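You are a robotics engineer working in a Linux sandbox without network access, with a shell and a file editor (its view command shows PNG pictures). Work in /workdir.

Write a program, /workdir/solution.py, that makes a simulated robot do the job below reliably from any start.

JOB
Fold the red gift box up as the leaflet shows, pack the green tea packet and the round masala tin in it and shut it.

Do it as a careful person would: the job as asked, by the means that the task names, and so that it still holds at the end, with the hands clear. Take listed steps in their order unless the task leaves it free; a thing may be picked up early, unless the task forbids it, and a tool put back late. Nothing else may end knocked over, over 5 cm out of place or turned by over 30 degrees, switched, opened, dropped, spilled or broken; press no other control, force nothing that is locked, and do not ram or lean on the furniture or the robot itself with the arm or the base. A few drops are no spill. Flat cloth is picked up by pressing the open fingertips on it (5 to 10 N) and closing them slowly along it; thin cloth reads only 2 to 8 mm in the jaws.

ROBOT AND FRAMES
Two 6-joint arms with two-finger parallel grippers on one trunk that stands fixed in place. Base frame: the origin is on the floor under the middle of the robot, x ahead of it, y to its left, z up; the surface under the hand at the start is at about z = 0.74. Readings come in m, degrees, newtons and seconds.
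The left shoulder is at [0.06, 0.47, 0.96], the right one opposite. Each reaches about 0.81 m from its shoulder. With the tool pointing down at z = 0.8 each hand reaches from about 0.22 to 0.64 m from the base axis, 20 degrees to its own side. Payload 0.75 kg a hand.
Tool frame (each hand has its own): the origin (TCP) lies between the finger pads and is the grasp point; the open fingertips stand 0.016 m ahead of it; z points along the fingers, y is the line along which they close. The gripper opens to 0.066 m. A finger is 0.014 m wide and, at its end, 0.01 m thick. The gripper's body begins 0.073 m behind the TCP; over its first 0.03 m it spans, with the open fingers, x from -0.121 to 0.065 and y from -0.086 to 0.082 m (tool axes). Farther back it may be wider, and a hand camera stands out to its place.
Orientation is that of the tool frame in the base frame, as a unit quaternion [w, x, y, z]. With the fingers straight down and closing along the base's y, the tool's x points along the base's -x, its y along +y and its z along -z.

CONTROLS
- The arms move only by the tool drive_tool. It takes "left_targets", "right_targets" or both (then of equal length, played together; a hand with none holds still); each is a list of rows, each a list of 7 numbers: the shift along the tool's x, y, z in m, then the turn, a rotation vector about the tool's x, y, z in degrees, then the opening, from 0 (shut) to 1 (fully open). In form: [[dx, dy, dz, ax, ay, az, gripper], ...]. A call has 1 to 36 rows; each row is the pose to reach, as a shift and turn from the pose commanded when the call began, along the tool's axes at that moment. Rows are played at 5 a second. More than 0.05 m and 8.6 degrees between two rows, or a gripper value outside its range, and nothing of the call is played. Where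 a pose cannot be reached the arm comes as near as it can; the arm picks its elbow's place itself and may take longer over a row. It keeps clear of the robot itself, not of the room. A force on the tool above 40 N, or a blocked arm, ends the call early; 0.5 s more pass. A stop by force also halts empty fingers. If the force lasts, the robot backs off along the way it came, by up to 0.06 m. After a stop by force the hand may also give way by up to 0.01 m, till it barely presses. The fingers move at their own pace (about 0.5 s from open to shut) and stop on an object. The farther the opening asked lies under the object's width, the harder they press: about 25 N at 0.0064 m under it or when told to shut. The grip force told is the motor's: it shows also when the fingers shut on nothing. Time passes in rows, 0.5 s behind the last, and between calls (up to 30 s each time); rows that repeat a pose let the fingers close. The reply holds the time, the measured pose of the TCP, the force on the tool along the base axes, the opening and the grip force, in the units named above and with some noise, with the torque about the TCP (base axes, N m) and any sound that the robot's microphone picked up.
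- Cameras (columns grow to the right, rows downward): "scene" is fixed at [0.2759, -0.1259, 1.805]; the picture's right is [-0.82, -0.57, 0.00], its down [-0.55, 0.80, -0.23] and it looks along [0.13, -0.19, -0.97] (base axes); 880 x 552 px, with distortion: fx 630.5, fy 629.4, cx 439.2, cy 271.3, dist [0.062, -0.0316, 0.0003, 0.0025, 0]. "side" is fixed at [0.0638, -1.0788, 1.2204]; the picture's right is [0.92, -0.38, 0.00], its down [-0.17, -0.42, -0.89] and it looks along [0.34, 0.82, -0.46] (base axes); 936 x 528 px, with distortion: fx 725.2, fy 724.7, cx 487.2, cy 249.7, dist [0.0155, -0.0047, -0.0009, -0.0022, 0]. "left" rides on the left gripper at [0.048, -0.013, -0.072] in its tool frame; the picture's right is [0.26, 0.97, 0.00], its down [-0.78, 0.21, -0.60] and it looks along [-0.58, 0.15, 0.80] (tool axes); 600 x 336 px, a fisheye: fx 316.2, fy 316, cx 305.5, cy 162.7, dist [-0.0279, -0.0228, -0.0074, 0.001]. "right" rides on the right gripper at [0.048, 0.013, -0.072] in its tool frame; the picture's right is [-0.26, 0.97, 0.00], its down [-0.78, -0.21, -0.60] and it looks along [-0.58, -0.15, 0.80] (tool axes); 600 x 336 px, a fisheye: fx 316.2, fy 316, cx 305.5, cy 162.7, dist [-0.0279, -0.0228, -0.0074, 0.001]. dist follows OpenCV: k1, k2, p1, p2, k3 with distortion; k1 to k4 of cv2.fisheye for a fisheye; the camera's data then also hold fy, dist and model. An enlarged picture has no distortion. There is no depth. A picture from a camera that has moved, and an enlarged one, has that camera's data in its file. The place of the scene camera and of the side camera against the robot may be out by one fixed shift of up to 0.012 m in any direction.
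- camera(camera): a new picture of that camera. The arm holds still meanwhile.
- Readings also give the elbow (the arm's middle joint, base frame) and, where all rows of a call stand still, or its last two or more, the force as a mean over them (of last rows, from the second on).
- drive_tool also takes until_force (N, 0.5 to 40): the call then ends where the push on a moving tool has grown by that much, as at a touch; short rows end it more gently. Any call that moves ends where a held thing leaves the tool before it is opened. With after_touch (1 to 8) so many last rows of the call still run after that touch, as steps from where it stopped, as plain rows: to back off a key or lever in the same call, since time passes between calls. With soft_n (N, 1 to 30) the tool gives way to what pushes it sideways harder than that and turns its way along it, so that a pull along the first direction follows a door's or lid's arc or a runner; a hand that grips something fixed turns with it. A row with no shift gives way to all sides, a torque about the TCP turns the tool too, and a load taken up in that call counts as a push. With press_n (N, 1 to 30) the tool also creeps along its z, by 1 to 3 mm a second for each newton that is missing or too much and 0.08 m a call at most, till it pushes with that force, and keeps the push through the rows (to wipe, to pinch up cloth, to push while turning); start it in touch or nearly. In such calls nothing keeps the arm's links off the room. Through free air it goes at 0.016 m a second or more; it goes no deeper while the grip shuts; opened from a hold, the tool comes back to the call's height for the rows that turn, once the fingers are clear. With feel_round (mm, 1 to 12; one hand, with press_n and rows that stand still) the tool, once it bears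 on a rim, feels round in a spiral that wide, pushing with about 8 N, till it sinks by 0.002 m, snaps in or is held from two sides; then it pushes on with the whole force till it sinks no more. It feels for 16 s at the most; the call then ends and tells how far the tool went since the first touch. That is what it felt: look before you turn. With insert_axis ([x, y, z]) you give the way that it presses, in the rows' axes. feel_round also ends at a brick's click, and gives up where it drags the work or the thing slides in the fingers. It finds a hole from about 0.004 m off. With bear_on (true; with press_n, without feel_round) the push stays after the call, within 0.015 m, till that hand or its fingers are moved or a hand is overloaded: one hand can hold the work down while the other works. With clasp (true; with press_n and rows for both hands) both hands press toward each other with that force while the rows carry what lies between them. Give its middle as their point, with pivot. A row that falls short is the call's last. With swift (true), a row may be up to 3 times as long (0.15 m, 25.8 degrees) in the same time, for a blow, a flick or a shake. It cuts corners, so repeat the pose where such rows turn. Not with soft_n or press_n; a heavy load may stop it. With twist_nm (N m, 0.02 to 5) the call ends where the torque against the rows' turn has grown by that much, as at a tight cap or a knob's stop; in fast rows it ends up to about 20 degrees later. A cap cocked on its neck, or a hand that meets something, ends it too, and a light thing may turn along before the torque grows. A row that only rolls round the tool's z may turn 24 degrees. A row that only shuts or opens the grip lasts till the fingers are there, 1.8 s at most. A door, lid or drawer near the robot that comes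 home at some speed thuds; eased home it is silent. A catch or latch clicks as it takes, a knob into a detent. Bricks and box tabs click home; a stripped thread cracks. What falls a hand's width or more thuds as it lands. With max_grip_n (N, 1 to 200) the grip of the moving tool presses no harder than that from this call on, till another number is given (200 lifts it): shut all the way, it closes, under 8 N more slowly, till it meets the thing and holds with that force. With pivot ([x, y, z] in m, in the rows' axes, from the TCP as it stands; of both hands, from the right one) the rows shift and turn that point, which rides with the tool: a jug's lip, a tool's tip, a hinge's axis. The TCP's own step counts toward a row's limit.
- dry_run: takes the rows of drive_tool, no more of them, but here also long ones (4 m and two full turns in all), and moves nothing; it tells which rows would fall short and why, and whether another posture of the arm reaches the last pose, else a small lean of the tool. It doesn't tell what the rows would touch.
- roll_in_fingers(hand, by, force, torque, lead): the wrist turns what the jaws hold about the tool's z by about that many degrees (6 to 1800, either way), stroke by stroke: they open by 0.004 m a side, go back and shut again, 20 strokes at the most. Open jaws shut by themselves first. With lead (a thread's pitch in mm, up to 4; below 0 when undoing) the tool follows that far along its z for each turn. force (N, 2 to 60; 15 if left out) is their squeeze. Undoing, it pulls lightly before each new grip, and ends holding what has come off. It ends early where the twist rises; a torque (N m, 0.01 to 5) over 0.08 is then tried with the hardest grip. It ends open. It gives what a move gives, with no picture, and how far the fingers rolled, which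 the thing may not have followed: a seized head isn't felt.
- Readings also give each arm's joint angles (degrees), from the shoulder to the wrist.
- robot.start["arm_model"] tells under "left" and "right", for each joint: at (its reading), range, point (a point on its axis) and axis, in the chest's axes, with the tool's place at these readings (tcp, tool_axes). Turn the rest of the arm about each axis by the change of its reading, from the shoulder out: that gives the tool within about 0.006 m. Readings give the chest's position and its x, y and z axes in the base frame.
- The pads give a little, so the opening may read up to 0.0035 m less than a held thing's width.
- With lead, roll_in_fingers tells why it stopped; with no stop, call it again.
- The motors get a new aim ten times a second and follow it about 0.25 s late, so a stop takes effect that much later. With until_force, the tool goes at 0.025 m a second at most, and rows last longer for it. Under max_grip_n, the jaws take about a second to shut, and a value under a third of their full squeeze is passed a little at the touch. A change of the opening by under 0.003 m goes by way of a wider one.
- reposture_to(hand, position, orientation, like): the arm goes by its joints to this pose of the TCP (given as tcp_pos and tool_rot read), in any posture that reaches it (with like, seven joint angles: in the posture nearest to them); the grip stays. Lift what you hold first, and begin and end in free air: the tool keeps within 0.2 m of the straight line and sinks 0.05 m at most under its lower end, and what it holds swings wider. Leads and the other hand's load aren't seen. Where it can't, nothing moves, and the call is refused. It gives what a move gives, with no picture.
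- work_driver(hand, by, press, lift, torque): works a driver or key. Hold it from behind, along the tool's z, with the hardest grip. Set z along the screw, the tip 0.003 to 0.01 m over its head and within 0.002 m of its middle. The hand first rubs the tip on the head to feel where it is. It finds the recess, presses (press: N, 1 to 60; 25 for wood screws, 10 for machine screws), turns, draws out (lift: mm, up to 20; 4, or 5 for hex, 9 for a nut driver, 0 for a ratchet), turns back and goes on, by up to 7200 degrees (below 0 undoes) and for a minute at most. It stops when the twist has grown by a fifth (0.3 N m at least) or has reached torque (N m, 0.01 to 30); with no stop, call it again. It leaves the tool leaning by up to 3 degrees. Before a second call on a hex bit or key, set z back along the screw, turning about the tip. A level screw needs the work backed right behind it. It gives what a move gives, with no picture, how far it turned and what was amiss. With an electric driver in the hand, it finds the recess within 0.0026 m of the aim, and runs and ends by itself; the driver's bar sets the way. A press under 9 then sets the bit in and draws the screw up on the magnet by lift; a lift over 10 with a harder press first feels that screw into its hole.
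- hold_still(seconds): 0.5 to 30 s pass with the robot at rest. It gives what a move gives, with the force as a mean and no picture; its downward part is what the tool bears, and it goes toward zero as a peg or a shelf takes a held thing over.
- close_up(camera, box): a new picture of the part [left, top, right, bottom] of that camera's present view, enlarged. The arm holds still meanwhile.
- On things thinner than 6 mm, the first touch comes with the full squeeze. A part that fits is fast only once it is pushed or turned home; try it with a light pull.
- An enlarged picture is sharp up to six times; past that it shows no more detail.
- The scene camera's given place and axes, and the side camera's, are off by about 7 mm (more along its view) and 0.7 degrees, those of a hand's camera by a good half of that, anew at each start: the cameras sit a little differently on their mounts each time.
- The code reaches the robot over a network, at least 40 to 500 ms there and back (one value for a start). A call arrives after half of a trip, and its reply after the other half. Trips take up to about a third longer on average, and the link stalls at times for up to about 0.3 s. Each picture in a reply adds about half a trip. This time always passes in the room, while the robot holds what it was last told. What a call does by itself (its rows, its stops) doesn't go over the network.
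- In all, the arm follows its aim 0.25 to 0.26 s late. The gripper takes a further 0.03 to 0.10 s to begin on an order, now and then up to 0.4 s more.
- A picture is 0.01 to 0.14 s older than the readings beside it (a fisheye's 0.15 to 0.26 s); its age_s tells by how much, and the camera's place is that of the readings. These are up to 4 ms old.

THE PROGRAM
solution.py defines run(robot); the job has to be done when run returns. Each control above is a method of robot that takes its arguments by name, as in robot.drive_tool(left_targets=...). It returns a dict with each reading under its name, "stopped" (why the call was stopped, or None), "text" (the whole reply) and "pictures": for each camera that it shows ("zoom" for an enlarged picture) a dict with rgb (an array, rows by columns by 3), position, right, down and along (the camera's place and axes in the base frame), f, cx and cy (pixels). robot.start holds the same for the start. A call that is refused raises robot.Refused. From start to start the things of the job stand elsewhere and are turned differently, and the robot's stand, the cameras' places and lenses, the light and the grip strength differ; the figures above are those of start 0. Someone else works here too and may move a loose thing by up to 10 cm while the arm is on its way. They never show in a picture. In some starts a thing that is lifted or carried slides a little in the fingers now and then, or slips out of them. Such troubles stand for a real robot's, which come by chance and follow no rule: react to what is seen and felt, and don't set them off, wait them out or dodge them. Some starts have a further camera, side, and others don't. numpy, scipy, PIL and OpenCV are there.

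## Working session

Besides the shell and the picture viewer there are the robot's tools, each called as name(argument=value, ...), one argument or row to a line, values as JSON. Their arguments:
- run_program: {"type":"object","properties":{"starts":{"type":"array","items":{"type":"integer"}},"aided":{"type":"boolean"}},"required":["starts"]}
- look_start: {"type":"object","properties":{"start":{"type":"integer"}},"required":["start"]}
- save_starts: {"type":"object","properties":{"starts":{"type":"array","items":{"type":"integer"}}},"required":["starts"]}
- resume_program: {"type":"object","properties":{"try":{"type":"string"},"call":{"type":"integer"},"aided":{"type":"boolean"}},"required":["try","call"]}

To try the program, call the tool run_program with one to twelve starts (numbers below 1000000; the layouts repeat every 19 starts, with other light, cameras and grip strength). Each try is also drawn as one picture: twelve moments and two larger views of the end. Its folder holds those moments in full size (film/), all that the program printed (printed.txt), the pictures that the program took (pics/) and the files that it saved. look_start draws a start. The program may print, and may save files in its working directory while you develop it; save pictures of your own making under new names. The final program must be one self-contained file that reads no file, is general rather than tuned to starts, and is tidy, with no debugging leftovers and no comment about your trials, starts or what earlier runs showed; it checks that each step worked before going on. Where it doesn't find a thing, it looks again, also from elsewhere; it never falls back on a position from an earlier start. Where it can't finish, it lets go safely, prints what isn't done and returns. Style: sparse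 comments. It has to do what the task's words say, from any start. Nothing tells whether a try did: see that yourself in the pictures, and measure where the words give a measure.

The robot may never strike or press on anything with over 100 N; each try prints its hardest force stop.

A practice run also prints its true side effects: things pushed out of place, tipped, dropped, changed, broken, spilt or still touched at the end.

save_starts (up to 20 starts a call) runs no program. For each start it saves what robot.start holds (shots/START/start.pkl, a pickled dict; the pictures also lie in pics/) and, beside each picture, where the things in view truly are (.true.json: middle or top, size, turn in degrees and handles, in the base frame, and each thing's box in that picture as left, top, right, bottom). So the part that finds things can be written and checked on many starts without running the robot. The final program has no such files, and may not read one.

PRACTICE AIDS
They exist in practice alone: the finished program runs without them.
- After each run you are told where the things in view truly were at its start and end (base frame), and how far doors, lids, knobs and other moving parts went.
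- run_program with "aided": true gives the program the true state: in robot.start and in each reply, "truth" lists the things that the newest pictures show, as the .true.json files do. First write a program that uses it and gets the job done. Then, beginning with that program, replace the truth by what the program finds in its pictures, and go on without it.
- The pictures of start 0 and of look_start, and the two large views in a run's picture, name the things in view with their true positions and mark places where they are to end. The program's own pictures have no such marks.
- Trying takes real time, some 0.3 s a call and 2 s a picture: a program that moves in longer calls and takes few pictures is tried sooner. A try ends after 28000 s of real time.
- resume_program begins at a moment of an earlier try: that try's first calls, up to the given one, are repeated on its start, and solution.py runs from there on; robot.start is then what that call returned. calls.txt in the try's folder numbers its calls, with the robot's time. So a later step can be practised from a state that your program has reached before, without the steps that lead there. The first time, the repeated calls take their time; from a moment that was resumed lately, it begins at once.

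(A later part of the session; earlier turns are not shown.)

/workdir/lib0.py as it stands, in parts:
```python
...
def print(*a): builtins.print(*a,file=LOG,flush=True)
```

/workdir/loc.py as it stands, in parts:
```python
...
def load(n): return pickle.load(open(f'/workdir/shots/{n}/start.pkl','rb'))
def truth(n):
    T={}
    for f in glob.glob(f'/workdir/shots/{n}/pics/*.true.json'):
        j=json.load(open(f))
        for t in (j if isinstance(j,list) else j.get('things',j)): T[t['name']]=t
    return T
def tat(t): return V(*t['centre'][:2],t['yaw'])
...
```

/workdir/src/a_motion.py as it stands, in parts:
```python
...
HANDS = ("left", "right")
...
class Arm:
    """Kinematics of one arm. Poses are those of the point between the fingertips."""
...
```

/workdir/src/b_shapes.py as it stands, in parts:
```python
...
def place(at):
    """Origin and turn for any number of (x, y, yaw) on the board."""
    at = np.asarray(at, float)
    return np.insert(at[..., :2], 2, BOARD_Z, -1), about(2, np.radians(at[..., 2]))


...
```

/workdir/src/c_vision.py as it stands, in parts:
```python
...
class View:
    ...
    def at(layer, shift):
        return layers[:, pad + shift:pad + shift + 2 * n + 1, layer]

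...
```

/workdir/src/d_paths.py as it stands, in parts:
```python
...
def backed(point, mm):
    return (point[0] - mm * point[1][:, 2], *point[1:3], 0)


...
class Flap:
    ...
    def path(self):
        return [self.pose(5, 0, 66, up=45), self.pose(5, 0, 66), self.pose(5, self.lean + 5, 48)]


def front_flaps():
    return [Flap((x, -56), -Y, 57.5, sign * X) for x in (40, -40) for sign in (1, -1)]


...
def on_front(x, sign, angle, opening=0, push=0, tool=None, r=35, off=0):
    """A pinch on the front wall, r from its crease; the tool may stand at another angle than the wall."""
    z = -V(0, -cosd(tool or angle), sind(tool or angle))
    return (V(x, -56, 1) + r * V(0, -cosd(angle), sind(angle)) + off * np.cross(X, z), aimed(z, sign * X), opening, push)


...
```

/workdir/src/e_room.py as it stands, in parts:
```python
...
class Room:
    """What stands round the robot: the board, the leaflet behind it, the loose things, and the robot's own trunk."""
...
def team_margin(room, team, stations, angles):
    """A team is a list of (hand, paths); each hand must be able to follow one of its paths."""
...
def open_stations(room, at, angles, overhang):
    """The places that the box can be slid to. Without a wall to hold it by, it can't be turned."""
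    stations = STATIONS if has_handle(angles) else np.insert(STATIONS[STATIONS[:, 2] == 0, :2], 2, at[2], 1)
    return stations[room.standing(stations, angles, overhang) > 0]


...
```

```bash
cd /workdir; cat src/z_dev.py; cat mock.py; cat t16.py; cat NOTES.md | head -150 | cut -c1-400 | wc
```

```text
import time, pickle, traceback, os
np.set_printoptions(precision=3,suppress=True,linewidth=200)
LOG=open('log.txt','a')
def note(*a): print(*a,file=LOG,flush=True)
TN={'front':'front wall','back':'back wall','lid':'lid','tuck':'tuck flap'}
for _s,_w in ((1,'right'),(-1,'left')):
    for _k,_v in (('front ear','front ear'),('back ear','back ear'),('wing','lid wing'),('outer','outer wall'),('rim','wall top'),('inner','inner wall')): TN[_k,_s]=_w+' '+_v
def short(n): return n[0] if isinstance(n,str) else ''.join(w[0] for w in n[0].split())+'+-'[n[1]<0]
class Spy:
    def __init__(s,robot):
        s._r=robot; s.start=robot.start; s.Refused=robot.Refused; s.n=0; s.T={}; s.clock=0; s.upd(robot.start); s.trace=open('trace.txt','a')
    def upd(s,r):
        s.clock=r.get('clock',s.clock)
        for t in r.get('truth') or []: s.T[t['name'].replace('red gift box','').strip()]=dict(t,n=s.n)
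    def angles(s,since=-1): return {k:s.T[v]['now'] for k,v in TN.items() if v in s.T and s.T[v]['n']>=since}
    def told(s,since=-1): return ' '.join('%s%.0f'%(short(k),a) for k,a in s.angles(since).items() if abs(a)>1.5)
    def __getattr__(s,k):
        f=getattr(s._r,k)
        def g(**a):
            try: r=f(**a)
            except s.Refused as e: note('  REFUSED',s.n,k,str(e)[:150]); raise
            s.n+=1; s.upd(r)
            if r.get('stopped'): note('  STOP',s.n,r['stopped'][:110])
            for m in re.findall(r'heard:.*|.*out of reach.*',r['text']): note('  TEXT',s.n,m[:170])
            if k in('drive_tool','hold_still'):
                h='left' if 'left_targets' in a else 'right'; b=s.T.get('',{})
                print(s.n,'%.0f'%s.clock,h[0] if k=='drive_tool' else '.',len(a.get(h+'_targets',[])),'F',*np.round(r[h+'_ft_force']).astype(int),'w%.1f/%.0f'%(r[h+'_grip_width']*1000,r[h+'_grip_force']),s.told(s.n),*([b['centre'][:2],b['yaw'],'tilt%d'%b['tilt'] if b['tilt'] else ''] if b.get('n')==s.n else []),file=s.trace,flush=True)
            return r
        return g
    def at(s,n=''): t=s.T[n]; return V(*t['centre'][:2],t['yaw'])
def dump(name,obj): pickle.dump(obj,open(name+'.pkl','wb'))
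def pack_view(v): return dict(pic={**v.picture,'rgb':cv2.imencode('.png',v.picture['rgb'])[1]},eye=v.eye,R=v.R,slack=v.slack,free=cv2.imencode('.png',v.free.astype(np.uint8))[1],grey=v.grey)
AID=True; STOP_AFTER=99; MAXFAIL=3
class Halt(BaseException): pass
_holds=Fit.holds; _find=find_thing; DEV=None
def holds(fit,least=60):
    ok=_holds(fit,least); d=DEV
    if d.mode:
        f,n=(c.sum() for c in fit.score()); d.count='%d/%d%s'%(f,n,'' if ok else ' NOHOLD')
        if not ok and not AID: note('  ',d.mode,d.robot.n,d.count)
        return ok or AID
    return ok
Fit.holds=holds
def find_thing(view,name,near,span,height=0):
    at,score=_find(view,name,near,span,height); d=DEV; e=''
    if name in d.robot.T and d.frame:
        t=d.true(name); e=np.round((at-t)*(1000,1000,1),1); e[2]=(e[2]+90)%180-90 if name==TEA else 0
    note('   thing',d.robot.n,name[6:9],span,height,'score %.2f'%score,'err',e)
    if span<100: dump('thing%04d'%d.robot.n+('z' if view.slack[0]>1 else ''),dict(view=pack_view(view),name=name,near=near,span=span,height=height,true=d.true(name) if len(e) else None))
    return at,score
class Dev(Job):
    mode=None; frame=None; index=0; fails=0
    def true(s,n=''):
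        a,b=s.frame; t=s.robot.at(n); return V(*(b[:2]+(rot(Z,b[2]-a[2])@V(*(t-a)[:2],0))[:2]),t[2]+b[2]-a[2])
    def calibrate(s,hand):
        super().calibrate(hand)
        if '' in s.robot.T: s.frame=(s.robot.at(),s.eyes.places[-1].copy())
        note(' calib',hand,len(s.eyes.sightings),s.calibrated,np.degrees(s.arm[hand].offset).round(1),(s.eyes.fix[hand][:3]*1000).round(1))
    def views(s,*a,**k):
        s.since=s.robot.n+2; v=super().views(*a,**k); R=s.robot
        dump('look%04d'%R.n,dict(mode=s.mode,views=[pack_view(x) for x in v],at=s.at,angles=dict(s.angles),unsure=s.unsure,true=s.true() if s.frame else None,tangles=R.angles(),fresh=list(R.angles(s.since)),step=s.index)); return v
    def look(s,*a,**k):
        s.mode='look'
        try: return super().look(*a,**k)
        finally: s.mode=None
    def glance(s,*a):
        s.mode='glance'
        try: return super().glance(*a)
        finally: s.mode=None
    def believe(s,fit):
        R=s.robot
        if s.mode and s.frame:
            t=s.true(); e=np.r_[to_local(t,place(fit.at)[0])[0,:2],turn_between(t[2],fit.at[2])]; fresh=R.angles(s.since)
            bad={k:fit.angles.get(k,0)-a for k,a in fresh.items() if abs(fit.angles.get(k,0)-a)>3}
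            fix=AID and (np.hypot(*e[:2])>3.5 or abs(e[2])>1.5 or any(abs(x)>7 for k,x in bad.items() if k[0] not in('rim','inner')) or any(abs(bad.get(('rim',u),0)+bad.get(('inner',u),0))>9 for u in(1,-1)))
            note('  ',s.mode,R.n,'t%.0f'%R.clock,s.count,'e',*e.round(1),*['%s%+.0f'%(short(k),x) for k,x in bad.items()],'FIXED' if fix else '',('| '+R.told()) if s.mode=='look' else '')
            if fix:
                if np.hypot(*e[:2])>3.5 or abs(e[2])>1.5: fit.at=V(*t[:2],fit.at[2]-e[2])
                fit.angles.update({k:a for k,a in fresh.items() if k in fit.angles or abs(a)>3})
        elif s.mode: note('  ',s.mode,R.n,'t%.0f'%R.clock,s.count,fit.at,*['%s%.0f'%(short(k),a) for k,a in fit.angles.items() if abs(a)>1.5 and s.mode=='look'])
        super().believe(fit)
    def slide(s,hand,handle,flip,way):
        note('  slide',s.robot.n,hand,handle[0].round(),flip,way[0],way[-1]); super().slide(hand,handle,flip,way)
        note('  slid off by',np.round((s.at-way[-1])*(1000,1000,1),1))
    def parts(s): return dict(job=s,body=s.body,eyes=s.eyes,room=s.room,**s.arm)
    def save(s):
        skip=('robot','body','eyes','room','arm','arms','reply','scene')
        dump('state%04d'%s.robot.n,dict({k:{a:b for a,b in o.__dict__.items() if a not in skip} for k,o in s.parts().items()},n=s.robot.n,T=s.robot.T))
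    def achieve(s,step,*args,**k):
        s.index=[i for i,x in enumerate(s.steps()) if x[1]==step and tuple(x[2:])==args][0]
        if s.index>STOP_AFTER: raise Halt
        def logged(*a):
            s.save(); note('STEP',s.index,step.__name__,*a,'call',s.robot.n,'t%.0f'%s.robot.clock)
            try: return step(*a)
            except (Trouble,s.robot.Refused) as e:
                note('  TROUBLE',s.robot.n,e,[f.name for f in traceback.extract_tb(e.__traceback__)][1:6]); s.fails+=1
                if s.fails>MAXFAIL: raise Halt
                raise
        return super().achieve(logged,*args,**k)
def dev_run(robot,states=None):
    global DEV
    robot=Spy(robot)
    if 'pictures' in robot.start and len(robot.start['pictures'])>2: dump('start',robot.start); DEV=d=Dev(robot)
    else:
        f=states if isinstance(states,str) else min(states,key=lambda f:np.abs(pickle.load(open('/workdir/runs/'+f+'.pkl','rb'))['right']['told'][0]-Arm(robot.start,'right').told[0]).sum())
        S=pickle.load(open('/workdir/runs/'+f+'.pkl','rb')); now=robot.start; robot.start=pickle.load(open('/workdir/runs/'+f.split('/')[0]+'/start.pkl','rb')); dump('start',robot.start)
        DEV=d=Dev(robot)
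        for k,o in d.parts().items(): o.__dict__.update(S[k])
        d.fails=0; robot.n=S['n']; robot.T=S['T']; robot.upd(now); d.body.take(now); note('RESUMED',f)
    try: d.work(d.index)
    except Halt: note('HALT')
    except Exception: note(traceback.format_exc())
    note('END',robot.n,'t%.0f'%robot.clock,robot.told())
def warm(robot):
    """Fresh start with the calibration of an earlier run of the same start."""
    global DEV
    import glob
    robot=Spy(robot); dump('start',robot.start)
    f=[f for f in sorted(glob.glob('/workdir/calib/*.pkl')) if np.abs(np.array(pickle.load(open(f,'rb'))['key'])-robot.start['pictures']['scene']['position']).max()<1e-4][0]
    S=pickle.load(open(f,'rb')); DEV=d=Dev(robot); note('WARM',f)
    d.eyes.__dict__.update(S['eyes']); d.room.board=S['room']['board']; d.calibrated=S['job']['calibrated']; d.frame=S['job'].get('frame')
    for h,arm in d.arm.items(): arm.offset=S[h]['offset']; arm.sync(); d.body.repose(h,arm.aim)
    d.park('left'); d.park('right'); d.find_blank()
    return d
from loc import *
import traceback
_g={}
for _f in sorted(glob.glob('/workdir/src/[a-y]_*.py')): exec(compile(open(_f).read(),_f,'exec'))
class Fake:
    class Refused(Exception): pass
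    def __init__(s,n):
        s.start=load(n); s.r={k:v for k,v in s.start.items() if k!='pictures'}; s.a={h:Arm(s.start,h) for h in HANDS}; s.t=0; s.n=0; s.min={h:0 for h in HANDS}
        s.r.update(text='',stopped=None)
    def put(s,h,p,R,q=None):
        a=s.a[h]; q=a.nearest(p+TIP*R[:,2],R,a.q if q is None else q)[0]; x,y,z,w=Rot.from_matrix(R).as_quat()
        s.r.update({h+'_tcp_pos':p,h+'_tool_rot':[w,x,y,z],h+'_joint angles':np.insert(np.degrees(q*a.sign),2,0)}); a.read(s.r)
    def drive_tool(s,max_grip_n=None,**k):
        for key,rows in k.items():
            h=key.split('_')[0]; p0,R0=s.a[h].told; p0=p0-TIP*R0[:,2]; last=np.zeros(7); assert 1<=len(rows)<=36
            for r in rows:
                r=np.array(r); assert np.linalg.norm(r[:3]-last[:3])<.0501,('step',r,last)
                assert np.degrees(np.linalg.norm(log(exp(np.radians(last[3:6])).T@exp(np.radians(r[3:6])))))<8.6; last=r
                s.put(h,p0+R0@r[:3],R0@exp(np.radians(r[3:6])))
            s.r[h+'_grip_width']=max(r[6]*OPEN,s.min[h])
        s.t+=len(rows)/5+.8; s.n+=1; return dict(s.r)
    def reposture_to(s,hand,position,orientation,like):
        w,x,y,z=orientation; s.put(hand,np.array(position),Rot.from_quat([x,y,z,w]).as_matrix(),np.radians(like)[JOINTS]*s.a[hand].sign); s.t+=5; s.n+=1; return dict(s.r)
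    def hold_still(s,seconds): s.t+=seconds+.3; s.n+=1; return dict(s.r)
    def camera(s,camera): s.t+=.5; s.n+=1; return {'pictures':s.start['pictures']}
def find_thing(view,name,near,span,height=0): return V(*near),.9
Body.settle=lambda s,*a,**k: setattr(s.robot,'t',s.robot.t+1.5)
class Mock(Job):
    def find_blank(s): return None
    def calibrate(s,hand):
        s.park(partner(hand)); s.park(hand); s.find_blank(); vs=s.viewpoints(hand,15 if hand=='right' else 11); s.out+=' %d views'%len(vs)
        for q in vs: s.travel(hand,q,OPEN)
        s.park(hand); s.calibrated.add(hand)
    def find_thing(s,name):
        if name in s.room.things: s.out+=' RAKED'; s.room.things[name]=s.room.things[name]+(-.06,.035,0)
        else: s.room.things[name]=tat(s.T[name])
    def check_things(s): pass
    def glance(s,h): s.robot.t+=2
    def has(s,h,n): return True
    def look(s,hand='right',focus=(0,0,30)):
        q=s.lookout(hand,focus,0); s.out+=' L' if q is not s.arm[hand].aim else ' NOLOOKOUT'; s.travel(hand,q); s.unsure=[]; s.robot.t+=3; return [None]
    def slide(s,hand,handle,flip,way): s.out+=' [%s %s]'%(hand[0],way[-1]); super().slide(hand,handle,flip,way)
    def pick(s,name,*g): s.out+=' pick%s'%(g,); super().pick(name,*g)
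    def set_down(s,hand,path,at=None): s.out+=' down%s'%(at,); super().set_down(hand,path,at)
    def achieve(s,step,*args,**k):
        s.out=''; t0,c0=s.robot.t,time.process_time()
        def logged(*a):
            try: return step(*a)
            except Trouble as e: s.out+='\n     TROUBLE %s %s'%(e,[f.name for f in traceback.extract_tb(e.__traceback__)][1:6]); raise
        try: super().achieve(logged,*args,moves=4+2*(step.__name__ in('clear_place',)))
        finally:
            if VERB or 'TROUBLE' in s.out or 'NOLOOK' in s.out: print('  ',step.__name__,*args,'sim %.0f cpu %.0f'%(s.robot.t-t0,time.process_time()-c0),re.sub(' +',' ',s.out),flush=True)
VERB='-v' in sys.argv
if __name__=='__main__':
  for n in map(int,[a for a in sys.argv[1:] if a!='-v']):
    r=Fake(n); j=Mock(r); j.T={**truth(n%19+19*(n<19)),**truth(n)}; j.at=tat(j.T['red gift box']); j.room.board=tat(j.T['grey work board']); c0=time.process_time()
    j.eyes.view=lambda *a,**k: None
    print('LAYOUT',n,flush=True); j.work(); print('  total sim %.0f calls %d cpu %.0f'%(r.t,r.n,time.process_time()-c0),flush=True)
from loc import *
for n in range(19):
    s=load(n); T=truth(n); arms={h:Arm(s,h) for h in HANDS}; room=Room(arms); room.board=tat(T['grey work board']); at=tat(T['red gift box'])
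    if place(room.board)[1][:2,1]@room.board[:2]<0: room.board[2]+=180
    out=[]
    for h in ('right','left'):
      for paths in ([f.path() for f in front_flaps()],*[[front_wall_path(x,sg,30,w) for x in (40,-40) for sg in (1,-1)] for w in (False,True)]):
        out.append(round(team_margin(room,[(h,paths)],at[None],{})[0]))
    print(n,at,out,'standing',room.standing(at[None],{},12).round())
pic=cv2.imread('runs/066_start6/pics/082_scene.png')[...,::-1]; j=json.load(open('runs/066_start6/pics/082_scene.json')); print(j.keys())
     55    1734    9949
```

```bash
cd /workdir; cat src/c_vision.py; cat loc.py; cat mkcal.py; cat lg.sh
```

```text
def balance(rgb):
    """The colour that grey things have in this camera."""
    rgb = cv2.GaussianBlur(rgb.astype(np.float32), (0, 0), 1).reshape(-1, 3) + 3
    neutral = (np.abs(np.log(rgb / rgb[:, 1:2])).max(1) < 0.25) & (rgb[:, 1] > np.percentile(rgb[:, 1], 55))
    return np.median(rgb[neutral], 0) if neutral.sum() > 500 else np.full(3, 160.0)


def given_pose(picture):
    return np.array(picture["position"], float), Rot.from_matrix(np.c_[picture["right"], picture["down"], picture["along"]]).as_matrix()


class View:
    """A picture, where it was taken from, and by how many mm and degrees that may be out."""

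    def __init__(self, picture, eye, R, grey, slack):
        self.picture, self.eye, self.R, self.grey, self.slack = picture, eye, R, grey, slack
        self.rgb = (cv2.GaussianBlur(picture["rgb"].astype(np.float32), (0, 0), 0.7) + 3) / grey.astype(np.float32)
        r, g, b = np.moveaxis(self.rgb, 2, 0)
        red = (r > 1.55 * g) & (r * b > 1.45 * g * g) & (r > 0.24)
        clear = (r * b < 1.25 * g * g) & (g > 0.27)
        self.layers = np.dstack([r - g, red, clear]).astype(np.float32)
        self.free = np.ones(r.shape, np.float32)

    def pixels(self, points):
        c = self.picture
        x, y, z = np.moveaxis((points - self.eye) @ self.R, -1, 0)
        d = c.get("dist")
        if c.get("model") == "fisheye":
            r = np.hypot(x, y) + 1e-12
            t = np.minimum(np.arctan2(r, z), 1.25)
            k = t * (1 + t ** 2 * (d[0] + t ** 2 * (d[1] + t ** 2 * (d[2] + t ** 2 * d[3])))) / r * np.where(t < 1.25, 1, 3)
            a, b = x * k, y * k
        else:
            a, b = x / np.maximum(z, 0.01), y / np.maximum(z, 0.01)
            if d is not None:
                r = np.minimum(a * a + b * b, 1.2)
                k = 1 + r * (d[0] + r * (d[1] + r * d[4]))
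                a, b = a * k + 2 * d[2] * a * b + d[3] * (r + 2 * a * a), b * k + d[2] * (r + 2 * b * b) + 2 * d[3] * a * b
        return np.stack([c["cx"] + c["f"] * a, c["cy"] + c.get("fy", c["f"]) * b], -1).astype(np.float32)

    def sample(self, image, points):
        uv = self.pixels(points).reshape(-1, 2)
        rows = np.resize(uv, (len(uv) // 1000 + 1, 1000, 2))
        values = cv2.remap(image, rows, None, cv2.INTER_LINEAR).reshape(-1, *image.shape[2:])
        return values[:len(uv)].reshape(points.shape[:-1] + image.shape[2:])

    def hide(self, points):
        cv2.fillConvexPoly(self.free, cv2.convexHull(np.round(self.pixels(points)).astype(np.int32)), 0)

    def done_hiding(self):
        self.layers[..., 1:] *= self.free[..., None]


def contour(angles, eye):
    """The edges that a camera at eye sees, in the box's frame: outlines, and cut edges in front of red."""
    placed = unfold(angles).values()
    R, t = np.array([p[0] for p in placed]), np.array([p[1] for p in placed])
    owner = EDGES[:, 4].astype(int)
    P = np.einsum("nij,nj->ni", R[owner], np.insert(EDGES[:, :2], 2, 1, 1)) + t[owner]
    out, normal = np.einsum("nij,nj->ni", R[owner][..., :2], EDGES[:, 2:4]), R[owner][..., 2]
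    far = np.linalg.norm(P - eye, axis=1)
    ray = (P - eye) / far[:, None]
    across = np.cross(np.cross(normal, out), ray)
    sine = np.linalg.norm(across, axis=1) + 1e-9
    across /= sine[:, None]
    eyes = np.einsum("kji,kj->ki", R, eye - t)[:, None]

    def first_hit(points):
        d = (points - eye) @ R
        s = (1 - eyes[..., 2]) / np.where(d[..., 2] == 0, 1e-9, d[..., 2])
        u, v = (np.clip((eyes[..., i] + s * d[..., i] + mid) * 2 + 0.5, 0, top).astype(int) for i, mid, top in ((0, 215, 859), (1, 125, 819)))
        return np.where((LABELS[v, u] == np.arange(len(R))[:, None]) & (s > 0), s, np.inf).min(0)

    hit = {s: np.isfinite(first_hit(P + s * across)) for s in (-4, -1.2, 1.2, 4)}
    facing = (out * ray).sum(1) < 0
    own = np.sign((across * out).sum(1))
    side = (hit[-4] & ~hit[1.2] & ~hit[4]).astype(int) - (hit[4] & ~hit[-1.2] & ~hit[-4])
    half = np.abs((normal * across).sum(1))
    folded = np.isin(LABELS[tuple((((EDGES[:, :2] + 0.9 * EDGES[:, 2:4] + (215, 125)) * 2 + 0.5).astype(int)).T[::-1])], range(len(R)))
    cut = facing & ~folded
    dip = hit[-4] & hit[4] & cut & (half > 0.55) & (P[:, 2] > 12)
    keep = ((side * own > 0) | (side != 0) & (half > 0.9) | dip) & (first_hit(P) > 1 - 4 / far) & (sine > 0.3)
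    across = across * np.where(dip, 1, side)[:, None]
    P = P + across * np.where(dip, 0, np.where(cut, -half, half))[:, None]
    return P[keep], across[keep], dip[keep], owner[keep], far[keep]


def responses(view, points, across, dip, far, reach):
    """How much the picture looks like each edge at offsets across it; also the offsets in mm, and which edges are in sight."""
    pixel = far / view.picture["f"]
    per_mm = 2 / np.median(pixel)
    pad, n = int(6 + 2.2 * per_mm), int(reach * per_mm) + 1
    offsets = pixel[:, None] * np.arange(-n - pad, n + pad + 1) / 2
    layers = view.sample(view.layers, points[:, None] + across[:, None] * offsets[..., None] / 1000)

    def at(layer, shift):
        return layers[:, pad + shift:pad + shift + 2 * n + 1, layer]

    step = (at(0, -2) - at(0, 2)) / (np.abs(at(0, -5)) + 0.08) * at(1, -5) * at(2, pad)
    w = int(3 + per_mm)
    low = np.minimum(at(0, -w), at(0, w))
    ridge = (low - at(0, 0)) / (np.abs(low) + 0.08) * at(1, -w) * at(1, w)
    sight = np.minimum((at(1, -pad) + at(2, -pad))[:, n], (at(1, pad) + at(2, pad))[:, n]) > 0.5
    return np.where(dip[:, None], 1.4 * ridge, step), offsets[:, pad:-pad], sight


class Fit:
    """The box's place and hinge angles as they fit some views. Each view gets a small shift and turn of its own."""

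    def __init__(self, views, at, angles):
        self.views, self.at, self.angles = views, np.array(at, float), dict(angles)
        self.drift = np.zeros((len(views), 6))

    def edges(self, k, angles=None, without=()):
        view, (origin, B) = self.views[k], place(self.at)
        origin, B = origin + B @ self.drift[k, :3] / 1000, B @ exp(np.radians(self.drift[k, 3:]))
        edges = contour(angles or self.angles, (view.eye - origin) @ B * 1000)
        keep = ~np.isin(edges[3], [i for i, name in enumerate(NAMES) if set(lineage(name)) & set(without)])
        P, across, dip, owner, far = (e[keep] for e in edges)
        return P, across, owner, (origin + P @ B.T / 1000, across @ B.T, dip, far)

    def score(self, angles=None, reach=1.5):
        """Per panel, how many of its edge points are found and how many are in sight."""
        found, seen = np.zeros((2, len(NAMES)))
        for k, view in enumerate(self.views):
            _, _, owner, edges = self.edges(k, angles)
            if len(owner):
                strength, offsets, sight = responses(view, *edges, reach)
                hit = (strength * np.exp(-0.25 * (offsets / reach) ** 2)).max(1) > 0.22
                found += np.bincount(owner, hit, len(NAMES))
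                seen += np.bincount(owner, hit | sight, len(NAMES))
        return found, seen

    def search(self, span, turn, step, without=()):
        """Tries places on a grid round the present one."""
        line = np.arange(-span, span + 0.1, step) / 1000
        shifts = np.stack(np.meshgrid(line, line, 0), -1).reshape(-1, 1, 3)
        start, best = self.at, -np.inf
        for yaw in np.arange(-turn, turn + 0.1, step / 2.5):
            self.at, total = start + (0, 0, yaw), -np.linalg.norm(shifts[:, 0], axis=1) * 20 - abs(yaw) * 0.02
            for k, view in enumerate(self.views):
                points, across, dip, _ = self.edges(k, without=without)[3]
                points, gap = points[~dip][::2] + shifts, across[~dip][::2] * 0.0009 * step
                inner, outer = view.sample(view.layers, points - gap), view.sample(view.layers, points + gap + gap * 1.5 / step)
                total += (inner[..., 1] * outer[..., 2] - 0.5 * inner[..., 2] - 0.5 * outer[..., 1]).sum(1)
            if total.max() > best:
                best, found = total.max(), self.at + shifts[total.argmax(), 0]
        self.at = found

    def holds(self, least=60):
        found, seen = (count.sum() for count in self.score())
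        return found >= max(least, 0.55 * seen)

    def choose(self, options):
        """Takes the best of several sets of angles."""
        def merit(option):
            found, seen = self.score({**self.angles, **option}, 2.5)
            return 1.6 * found.sum() - 0.6 * seen.sum() - 0.04 * sum(abs(a - self.angles.get(name, 0)) for name, a in option.items())

        self.angles.update(max(options, key=merit))

    def track(self, unsure, span):
        """Finds the place by the panels whose angles are known, then the other angles among their options."""
        names = {name for options in unsure for name in options[0]}
        self.search(span, span / 2.5, span / 10 + 3, names)
        self.search(span / 10 + 2, span / 25 + 1.5, 3, names)
        self.refine({name: 2 for name in self.angles if name not in names}, without=names)
        for options in sorted(unsure, key=lambda options: len(lineage(next(iter(options[0]))))):
            self.choose(options)
        self.refine({name: 5 if name in names else 2 for name in self.angles})

    def refine(self, loose, reaches=(7, 5, 3.5, 2.5, 2), without=(), slack=20):
        """Moves the model onto the nearest edges. loose tells by how many degrees each hinge may be out."""
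        hinges, n = list(loose), 3 + len(loose)
        spread = np.r_[[slack, slack, slack / 2], list(loose.values()), np.concatenate([np.repeat(v.slack, 3) for v in self.views])]
        moved = np.r_[np.zeros(n), self.drift.ravel()]
        for reach in reaches:
            J, error, weight = [np.zeros((0, len(spread)))], [[]], [[]]
            placed = unfold(self.angles)
            for k, view in enumerate(self.views):
                P, across, owner, edges = self.edges(k, without=without)
                if not len(P):
                    continue
                strength, offsets, _ = responses(view, *edges, reach)
                best = (strength * np.exp(-0.5 * (offsets / reach) ** 2))[:, 1:-1].argmax(1) + 1
                a, b, c = (strength[np.arange(len(P)), best + i] for i in (-1, 0, 1))
                pixel = 2 * (offsets[:, 1] - offsets[:, 0])
                error.append(offsets[np.arange(len(P)), best] + np.clip((c - a) / np.maximum(4 * b - 2 * a - 2 * c, 1e-3), -1, 1) * pixel / 2)
                weight.append((b > 0.22) / (0.8 + pixel ** 2 + 0.15 * reach ** 2))
                rows, moment = np.zeros((len(P), len(spread))), np.radians(np.cross(P, across))
                rows[:, :3] = np.c_[across[:, :2], moment[:, 2]]
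                rows[:, n + 6 * k:n + 6 * k + 6] = np.c_[across, moment]
                for j, name in enumerate(hinges):
                    (R, t), (_, at, out, _) = placed[name], PANELS[name]
                    rides = np.array([name in lineage(other) for other in NAMES])[owner]
                    rows[:, 3 + j] = rides * np.radians(np.cross(P - R @ V(*at, 1) - t, across) @ R @ np.cross(V(*out, 0), Z))
                J.append(rows)
            J, error, weight = np.vstack(J), np.concatenate(error), np.concatenate(weight)
            d = np.zeros(len(spread))
            for width in np.linspace(reach, max(reach / 4, 0.7), 7):
                w = weight / (1 + ((error - J @ d) / width) ** 2) ** 2
                self.doubt = np.linalg.inv(J.T @ (J * w[:, None]) + np.diag(spread ** -2.0))
                d = self.doubt @ (J.T @ (w * error) - moved / spread ** 2)
            moved += d
            self.at = self.at + np.r_[(place(self.at)[1] @ V(*d[:2], 0))[:2] / 1000, d[2]]
            self.angles.update({name: self.angles.get(name, 0) + d[3 + j] for j, name in enumerate(hinges)})
            self.drift = moved[n:].reshape(-1, 6).copy()


def top_view(view, image, low, high, z, step):
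    x, y = np.meshgrid(np.arange(low[0], high[0], step), np.arange(low[1], high[1], step))
    points = np.dstack([x, y, np.full(x.shape, z)])
    return view.sample(image, points), points


def red_middle(view):
    """The middle of the largest red patch on the table."""
    red, points = top_view(view, view.layers[..., 1].copy(), (0, -0.9), (0.9, 0.9), BOARD_Z, 0.004)
    count, labels, stats, _ = cv2.connectedComponentsWithStats(cv2.morphologyEx((red > 0.5).astype(np.uint8), cv2.MORPH_CLOSE, np.ones((3, 3))))
    if count < 2:
        raise Trouble("no red card is in sight")
    return points[labels == 1 + stats[1:, cv2.CC_STAT_AREA].argmax()].mean(0)


def find_board(view, near):
    """The work board's middle and yaw; its y points away from the robot."""
    r, g, b = np.moveaxis(view.rgb, 2, 0)
    wood = (r > 1.25 * b) & (r > 1.15 * g) & (view.layers[..., 1] < 0.5)
    grey = (r < 1.2 * b) & (b < 1.25 * r) & (g > 0.3)
    kinds = np.dstack([wood, grey | (view.layers[..., 1] > 0.5)]).astype(np.float32) * view.free[..., None]
    rim = rim_points(both_halves([(420, -210), (420, 210)]), 30)
    best = V(*near[:2], -90)
    for span, turn, step in ((240, 90, 24), (30, 6, 8), (9, 1.5, 3)):
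        line = np.arange(-span, span + 1, step) / 1000
        grid = best + np.stack(np.meshgrid(line, line, np.arange(-turn, turn, step / 6)), -1).reshape(-1, 3)
        inner, outer = (view.sample(kinds, to_world(grid, np.insert(rim[:, :2] + s * (2 + 0.7 * step) * rim[:, 2:], 2, 0, 1))) for s in (-1, 1))
        best = grid[(inner[..., 1] * outer[..., 0] - inner[..., 0]).sum(1).argmax()]
    return best if place(best)[1][:2, 1] @ best[:2] > 0 else best + (0, 0, 180)


def find_thing(view, name, near, span, height=0):
    """Where the tin or the packet is within span mm of near, and how well it shows (0 to 1)."""
    r, g, b = np.moveaxis(np.log(view.rgb), 2, 0)
    if name == TEA:
        colour = np.clip((np.minimum(g - r, g - b + 0.03) - 0.02) / 0.07, 0, 1)
    else:
        colour = np.clip((g - b - 0.1) / 0.2, 0, 1) * np.clip((0.9 * (g - b) - (r - g) + 0.08) / 0.12, 0, 1) * (r > g - 0.12)
    colour = (colour * (g > -2.2) * view.free).astype(np.float32)
    outline, best, turn = np.array(THINGS[name], float), V(*near[:2], 0), 90
    for step in (6, 2, 0.7):
        line = np.arange(-span, span + 0.1, step) / 1000
        shifts = np.stack(np.meshgrid(line, line, 0), -1).reshape(-1, 1, 3)
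        start, top = best, -np.inf
        layers = np.dstack([cv2.dilate(colour, None, iterations=int(step > 5 and name == TIN)), colour, g])
        for yaw in np.arange(-turn, turn + 0.1, 1.5 * step) if name == TEA else [0]:
            at = start + (0, 0, yaw)
            eye = to_local(at, view.eye)[0]
            foot = eye[:2] + (outline - eye[:2]) * (1 - 17 / (eye[2] - height))
            rim = rim_points(cv2.convexHull(np.vstack([outline, foot]).astype(np.float32))[:, 0], 7)

            def ring(gap):
                return view.sample(layers, to_world(at, np.insert(rim[:, :2] + gap * rim[:, 2:], 2, height + 17, 1)) + shifts)

            inner, outer = ring(-1.2 - step / 3), ring(1.5 + step / 2)
            score = (inner[..., 0] - outer[..., 1]).mean(1)
            if name == TIN:
                lighter = np.median(ring(-12)[..., 2], 1) - np.median(ring(9)[..., 2], 1)
                score = np.maximum(score, 0) * np.clip(0.4 + 3 * lighter, 0, 1)
            if score.max() > top:
                top, best = score.max(), at + shifts[score.argmax(), 0]
        span, turn = 1.5 * step, 1.5 * step
    return best, top
import pickle,sys,json,glob,time
for _f in sorted(glob.glob('/workdir/src/[a-y]_*.py')): exec(open(_f).read())
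np.set_printoptions(precision=3,suppress=True,linewidth=200)
def note(*a): pass
def load(n): return pickle.load(open(f'/workdir/shots/{n}/start.pkl','rb'))
def truth(n):
    T={}
    for f in glob.glob(f'/workdir/shots/{n}/pics/*.true.json'):
        j=json.load(open(f))
        for t in (j if isinstance(j,list) else j.get('things',j)): T[t['name']]=t
    return T
def tat(t): return V(*t['centre'][:2],t['yaw'])
def draw(fit,k,scale=1):
    v=fit.views[k]; im=cv2.resize(v.picture['rgb'][...,::-1],None,fx=scale,fy=scale); _,_,_,e=fit.edges(k)
    if not len(e[0]): return im
    st,off,sight=responses(v,*e,1.5); hit=(st*np.exp(-.25*(off/1.5)**2)).max(1)>.22
    for q,h,s,d in zip(v.pixels(e[0]),hit,sight,e[2]):
        if abs(q).max()<2000: cv2.circle(im,tuple(((q+.5)*scale).astype(int)),2,((255,255,0) if d else (0,255,0)) if h else (255,0,0) if s else (0,160,255),-1)
    return im
def tile(ims,cols,w,f='v/m.png'):
    ims=[cv2.resize(i,(w,int(w*.62)),interpolation=cv2.INTER_AREA) for i in ims]; ims+=[ims[0]*0]*(-len(ims)%cols)
    cv2.imwrite('/workdir/'+f,np.vstack([np.hstack(ims[i:i+cols]) for i in range(0,len(ims),cols)]))
import pickle,glob,sys,re,os
for d in sorted(glob.glob('/workdir/runs/%s_start*'%sys.argv[1])):
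    if not os.path.exists(d+'/start.pkl'): continue
    for f in sorted(glob.glob(d+'/state*.pkl')):
        S=pickle.load(open(f,'rb'))
        if len(S['job']['calibrated'])==2:
            S['key']=pickle.load(open(d+'/start.pkl','rb'))['pictures']['scene']['position']
            pickle.dump(S,open('/workdir/calib/%s.pkl'%d.split('start')[1],'wb')); print(d,f[-8:-4],S['key']); break
R=$(ls -d runs/* | tail -1); date; cut -c1-${1:-170} $R/log.txt; tail -n 8 $R/printed.txt
```

```bash
cd /workdir; export OMP_NUM_THREADS=1; (timeout 500 python3 mock.py -v 4 16 > v/mockA.txt 2>&1 &) ; timeout 500 python3 mock.py -v 11 7 15 > v/mockB.txt 2>&1; cat v/mockA.txt v/mockB.txt | cut -c1-260
```

```text
LAYOUT 4
   get_ready right sim 72 cpu 6  15 views
   clear_place sim 0 cpu 0 
   get_ready left sim 47 cpu 3  11 views
   raise_front sim 116 cpu 3  L L L
   raise_back sim 143 cpu 5  [r [ 0.33 -0.16 -105. ]] L L L L
   crease_side 1 sim 75 cpu 7  [r [ 0.405 -0.1 -112.5 ]] L L
   fold_ear back 1 sim 52 cpu 5  L
   fold_ear front 1 sim 37 cpu 1  L
   crease_side -1 sim 88 cpu 4  [r [ 0.39 -0.16 -285. ]] L L
   fold_ear back -1 sim 48 cpu 3  L
   fold_ear front -1 sim 40 cpu 2  L
   roll_side -1 sim 77 cpu 2  L L
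   roll_side 1 sim 136 cpu 9  L [r [ 0.42 -0.16 -405. ]] L L L
   pack round masala tin sim 96 cpu 10  [r [ 0.375 0. -427.5 ]] L pick('left', 330, 20, 0) downNone L
   make_room sim 32 cpu 2  L
   pack green tea packet sim 57 cpu 4  pick('left', 180, 12, 0) downNone L
   fold_wing -1 sim 68 cpu 4  L
   fold_wing 1 sim 57 cpu 4  L
   fold_tuck sim 49 cpu 3  [r [ 0.39 -0.16 -450. ]] L L
   shut_lid sim 32 cpu 1  L
  total sim 1330 calls 420 cpu 79
LAYOUT 16
   get_ready right sim 71 cpu 4  15 views
   clear_place sim 0 cpu 0 
   get_ready left sim 45 cpu 3  11 views
   raise_front sim 17 cpu 2 
 TROUBLE there is no place on the board where the hands reach the box ['raise_front', 'bring', 'plan', 'plan_station'] L
 TROUBLE there is no place on the board where the hands reach the box ['raise_front', 'bring', 'plan', 'plan_station'] L
 TROUBLE there is no place on the board where the hands reach the box ['raise_front', 'bring', 'plan', 'plan_station'] L
 TROUBLE there is no place on the board where the hands reach the box ['raise_front', 'bring', 'plan', 'plan_station']
Stopped: there is no place on the board where the hands reach the box. Not done: the front wall, the back wall, creasing a side, a back ear, a front ear, the left side wall, the right side wall, packing the tin, making room for the tea, packing the tea, the le
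  total sim 137 calls 45 cpu 9
LAYOUT 11
   get_ready right sim 77 cpu 6  15 views
   clear_place sim 0 cpu 0 
   get_ready left sim 43 cpu 3  11 views
   raise_front sim 16 cpu 2 
 TROUBLE there is no place on the board where the hands reach the box ['raise_front', 'bring', 'plan', 'plan_station'] L
 TROUBLE there is no place on the board where the hands reach the box ['raise_front', 'bring', 'plan', 'plan_station'] L
 TROUBLE there is no place on the board where the hands reach the box ['raise_front', 'bring', 'plan', 'plan_station'] L
 TROUBLE there is no place on the board where the hands reach the box ['raise_front', 'bring', 'plan', 'plan_station']
Stopped: there is no place on the board where the hands reach the box. Not done: the front wall, the back wall, creasing a side, a back ear, a front ear, the left side wall, the right side wall, packing the tin, making room for the tea, packing the tea, the le
  total sim 141 calls 48 cpu 12
LAYOUT 7
   get_ready right sim 81 cpu 7  15 views
   clear_place sim 0 cpu 0 
   get_ready left sim 50 cpu 4  11 views
   raise_front sim 133 cpu 5  [r [ 0.345 -0.12 -141. ]] L L L L
   raise_back sim 143 cpu 6  [r [ 0.33 -0.16 -105. ]] L L L L
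   crease_side 1 sim 73 cpu 6  [r [ 0.405 -0.1 -112.5 ]] L L
   fold_ear back 1 sim 51 cpu 4  L
   fold_ear front 1 sim 39 cpu 1  L
   crease_side -1 sim 82 cpu 4  [r [ 0.39 -0.16 -285. ]] L L
   fold_ear back -1 sim 48 cpu 4  L
   fold_ear front -1 sim 39 cpu 2  L
   roll_side -1 sim 77 cpu 2  L L
   roll_side 1 sim 57 cpu 23  L [r [ 0.39 -0.14 -397.5 ]] L
 TROUBLE the left hand has no free way ['roll_side', 'hold', 'enter', 'reach', 'travel_to'] L
 TROUBLE the left hand has no free way ['roll_side', 'hold', 'enter', 'reach', 'travel_to'] L
 TROUBLE the left hand has no free way ['roll_side', 'hold', 'enter', 'reach', 'travel_to'] L
 TROUBLE the left hand has no free way ['roll_side', 'hold', 'enter', 'reach', 'travel_to']
Stopped: the left hand has no free way. Not done: the right side wall, packing the tin, making room for the tea, packing the tea, the left wing, the right wing, the tuck flap, shutting the lid.
  total sim 876 calls 294 cpu 69
LAYOUT 15
   get_ready right sim 74 cpu 6  15 views
   clear_place sim 0 cpu 0 
   get_ready left sim 52 cpu 4  11 views
   raise_front sim 136 cpu 5  [r [ 0.39 -0.26 153. ]] L L L L
   raise_back sim 142 cpu 5  [r [ 0.33 -0.18 255. ]] L L L L
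   crease_side 1 sim 75 cpu 6  [r [ 0.405 -0.1 247.5 ]] L L
   fold_ear back 1 sim 53 cpu 4  L
   fold_ear front 1 sim 37 cpu 1  L
   crease_side -1 sim 89 cpu 4  [r [ 0.39 -0.16 75. ]] L L
   fold_ear back -1 sim 48 cpu 4  L
   fold_ear front -1 sim 40 cpu 1  L
   roll_side -1 sim 75 cpu 2  L L
   roll_side 1 sim 139 cpu 18  L [r [ 0.42 -0.16 -45. ]] L L L
   pack round masala tin sim 76 cpu 9  [r [ 0.42 -0.18 -37.5 ]] L pick('right', 270, 20, 0) downNone L
   make_room sim 22 cpu 1  L
   pack green tea packet sim 61 cpu 16  [r [ 0.36 -0.04 -60. ]] L pick('left', 180, 12, 0)
 TROUBLE the left hand has no free way ['pack', 'reach', 'travel_to', 'travel', 'route'] L
 TROUBLE the left hand has no free way ['pack', 'reach', 'travel_to', 'travel', 'route'] L
 TROUBLE the left hand has no free way ['pack', 'reach', 'travel_to', 'travel', 'route'] L
 TROUBLE the left hand has no free way ['pack', 'reach', 'travel_to', 'travel', 'route']
Stopped: the left hand has no free way. Not done: packing the tea, the left wing, the right wing, the tuck flap, shutting the lid.
  total sim 1136 calls 370 cpu 88
```

```bash
cd /workdir; export OMP_NUM_THREADS=1; cat > t17.py <<'E'
from loc import *
def fwp(x,sign,angle,whole,t0):
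    tool, rest = max(t0, angle), 86 if whole else 68
    p, R, _, _ = on_front(x, sign, angle, tool=tool, r=46)
    p, across = p + 11 * R[:, 2], np.cross(X, R[:, 2]) * min((tool - angle) / 4, 6)
    entry = (p + across, R, 36, 0)
    arc = [on_front(x, sign, a, 0, 2) for a in np.arange(tool, 138 if whole else 110, 5)]
    return {"enter": [backed(entry, 45), entry],"bend":arc}
for n in (16,11,2,8,9,3,12,17):
    s=load(n); T=truth(n); arms={h:Arm(s,h) for h in HANDS}; room=Room(arms); room.board=tat(T['grey work board']); at=tat(T['red gift box'])
    if place(room.board)[1][:2,1]@room.board[:2]<0: room.board[2]+=180
    st=open_stations(room,at,{},-3)
    print(n,at,room.board,len(st),'x range',st[:,0].min(),st[:,0].max())
    p1=team_margin(room,[('right',[f.path() for f in front_flaps()])],st,{})
    print('  P1',(p1>1.5).sum(),p1.max().round(1),st[p1.argmax()])
    for t0 in (62,70,80):
      for whole in (False,True):
        out=[]
        for h in ('right','left'):
          m=team_margin(room,[(h,[fwp(x,sg,35,whole,t0) for x in (40,-40) for sg in (1,-1)])],st,{})
          out.append('%s %d %.1f %s here %.0f'%(h,(m>1.5).sum(),m.max(),st[m.argmax()][:2],team_margin(room,[(h,[fwp(x,sg,35,whole,t0) for x in (40,-40) for sg in (1,-1)])],at[None],{})[0]))
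        print('  ',t0,whole,*out)
E
python3 t17.py
```

```text
16 [  0.384  -0.132 -90.   ] [  0.457  -0.132 -90.   ] 198 x range 0.31500000000000006 0.3900000000000001
  P1 21 8.0 [  0.39  -0.24 -90.  ]
   62 False right 0 -0.2 [ 0.39 -0.02] here -7 left 0 -0.2 [0.39 0.02] here -9
   62 True right 0 -0.3 [ 0.375 -0.46 ] here -1 left 0 -0.8 [0.39 0.06] here -9
   70 False right 24 2.8 [ 0.39 -0.22] here -1 left 13 2.8 [ 0.39 -0.06] here -9
   70 True right 18 2.8 [ 0.39 -0.22] here -1 left 7 2.8 [0.39 0.08] here -9
   80 False right 54 12.5 [ 0.39 -0.22] here 9 left 26 12.5 [0.39 0.08] here -9
   80 True right 42 12.5 [ 0.39 -0.22] here 9 left 14 12.5 [0.39 0.14] here -9
11 [  0.348  -0.203 -70.   ] [  0.406  -0.134 -90.   ] 160 x range 0.28500000000000003 0.3450000000000001
  P1 20 7.6 [  0.345  -0.16  -70.   ]
   62 False right 0 -0.1 [ 0.3  -0.28] here -9 left 0 -0.6 [ 0.3  -0.02] here -9
   62 True right 0 -0.1 [ 0.3  -0.28] here -9 left 0 -1.4 [0.315 0.02 ] here -9
   70 False right 0 -0.1 [ 0.33 -0.38] here -2 left 0 -0.0 [ 0.33 -0.02] here -9
   70 True right 0 -0.0 [ 0.315 -0.08 ] here -2 left 0 -0.2 [ 0.285 -0.1  ] here -9
   80 False right 0 -0.1 [ 0.285 -0.38 ] here -0 left 0 -2.4 [0.345 0.1  ] here -9
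   80 True right 0 -0.0 [ 0.315 -0.08 ] here -0 left 0 -0.2 [ 0.285 -0.1  ] here -9
2 [  0.325  -0.111 -90.   ] [  0.398  -0.111 -90.   ] 198 x range 0.255 0.33000000000000007
  P1 0 -0.8 [  0.33  -0.06 -90.  ]
   62 False right 0 -0.2 [ 0.27 -0.44] here -9 left 0 -0.5 [ 0.285 -0.12 ] here -7
   62 True right 0 -0.0 [ 0.255 -0.02 ] here -9 left 0 -0.1 [ 0.255 -0.06 ] here -9
   70 False right 0 -0.2 [ 0.33 -0.44] here -9 left 0 -3.2 [ 0.3  -0.12] here -7
   70 True right 0 -0.2 [ 0.33 -0.44] here -9 left 0 -1.3 [ 0.27 -0.06] here -9
   80 False right 0 -0.0 [ 0.3  -0.16] here -9 left 0 -0.0 [0.3  0.08] here -7
   80 True right 0 -0.0 [ 0.3  -0.16] here -9 left 0 -0.0 [0.3  0.08] here -9
8 [  0.334  -0.082 -90.   ] [  0.407  -0.082 -90.   ] 198 x range 0.27 0.3450000000000001
  P1 0 -0.8 [  0.33  -0.06 -90.  ]
   62 False right 0 -0.1 [ 0.27 -0.36] here -9 left 0 -0.6 [ 0.285 -0.12 ] here -9
   62 True right 0 -0.1 [ 0.27 -0.36] here -0 left 0 -0.4 [ 0.285 -0.04 ] here -9
   70 False right 0 -0.3 [ 0.285 -0.4  ] here -9 left 0 -3.2 [ 0.3  -0.12] here -5
   70 True right 0 -0.3 [ 0.285 -0.4  ] here -9 left 0 -1.3 [ 0.27 -0.06] here -9
   80 False right 0 -0.0 [ 0.3  -0.08] here -9 left 0 -0.0 [0.3  0.08] here -9
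   80 True right 0 -0.0 [ 0.3  -0.08] here -9 left 0 -0.0 [0.3  0.08] here -9
9 [  0.329  -0.091 -90.   ] [  0.402  -0.091 -90.   ] 231 x range 0.255 0.3450000000000001
  P1 0 -0.9 [  0.33  -0.06 -90.  ]
   62 False right 0 -0.1 [ 0.27 -0.36] here -9 left 0 -0.5 [ 0.285 -0.12 ] here -9
   62 True right 0 -0.1 [ 0.255 -0.02 ] here -9 left 0 -0.1 [ 0.255 -0.06 ] here -9
   70 False right 0 -0.2 [ 0.33 -0.42] here -9 left 0 -3.2 [ 0.3  -0.12] here -5
   70 True right 0 -0.2 [ 0.33 -0.42] here -9 left 0 -1.4 [0.27 0.02] here -9
   80 False right 0 -0.0 [0.285 0.02 ] here -9 left 0 -0.0 [0.3  0.08] here -9
   80 True right 0 -0.0 [ 0.3  -0.38] here -9 left 0 -0.0 [0.3  0.08] here -9
3 [  0.384  -0.132 -90.   ] [  0.457  -0.132 -90.   ] 198 x range 0.31500000000000006 0.3900000000000001
  P1 21 8.0 [  0.39  -0.2  -90.  ]
   62 False right 0 -0.2 [ 0.375 -0.46 ] here -7 left 0 -0.3 [0.39 0.02] here -9
   62 True right 0 -0.2 [ 0.375 -0.46 ] here -1 left 0 -0.8 [0.39 0.06] here -9
   70 False right 24 2.8 [ 0.39 -0.14] here -1 left 13 2.8 [ 0.39 -0.06] here -9
   70 True right 18 2.8 [ 0.39 -0.3 ] here -1 left 7 2.8 [0.39 0.12] here -9
   80 False right 54 12.5 [0.39 0.  ] here 9 left 26 12.5 [0.39 0.08] here -9
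   80 True right 42 12.5 [ 0.39 -0.18] here 9 left 14 12.5 [0.39 0.14] here -9
12 [  0.376  -0.108 -92.   ] [  0.445  -0.137 -90.   ] 231 x range 0.30000000000000004 0.3900000000000001
  P1 43 16.8 [  0.39  -0.36 -92.  ]
   62 False right 0 -0.3 [0.36 0.  ] here -9 left 0 -1.2 [ 0.39 -0.06] here -9
   62 True right 0 -0.0 [ 0.39 -0.14] here -5 left 0 -0.5 [0.33 0.08] here -9
   70 False right 20 3.3 [ 0.39 -0.2 ] here -4 left 13 3.3 [0.39 0.06] here -9
   70 True right 14 3.3 [ 0.39 -0.2 ] here -2 left 6 3.3 [0.39 0.12] here -9
   80 False right 54 13.0 [ 0.39 -0.18] here 7 left 26 13.0 [0.39 0.02] here -9
   80 True right 43 13.0 [ 0.39 -0.22] here 5 left 13 13.0 [0.39 0.16] here -9
17 [  0.391  -0.117 -97.   ] [  0.457  -0.032 -90.   ] 150 x range 0.33000000000000007 0.3900000000000001
  P1 16 11.3 [  0.39  -0.3  -97.  ]
   62 False right 0 -0.6 [0.36 0.  ] here -5 left 0 -1.5 [ 0.33 -0.02] here -9
   62 True right 0 -0.2 [ 0.39 -0.04] here -5 left 0 -0.8 [0.345 0.1  ] here -9
   70 False right 17 5.1 [ 0.39 -0.34] here 5 left 15 5.1 [ 0.39 -0.04] here -9
   70 True right 11 5.1 [ 0.39 -0.34] here -1 left 9 5.1 [0.39 0.12] here -9
   80 False right 42 14.9 [ 0.39 -0.28] here 16 left 31 14.9 [0.39 0.04] here -9
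   80 True right 32 14.9 [ 0.39 -0.28] here 9 left 18 14.9 [0.39 0.2 ] here -9
```

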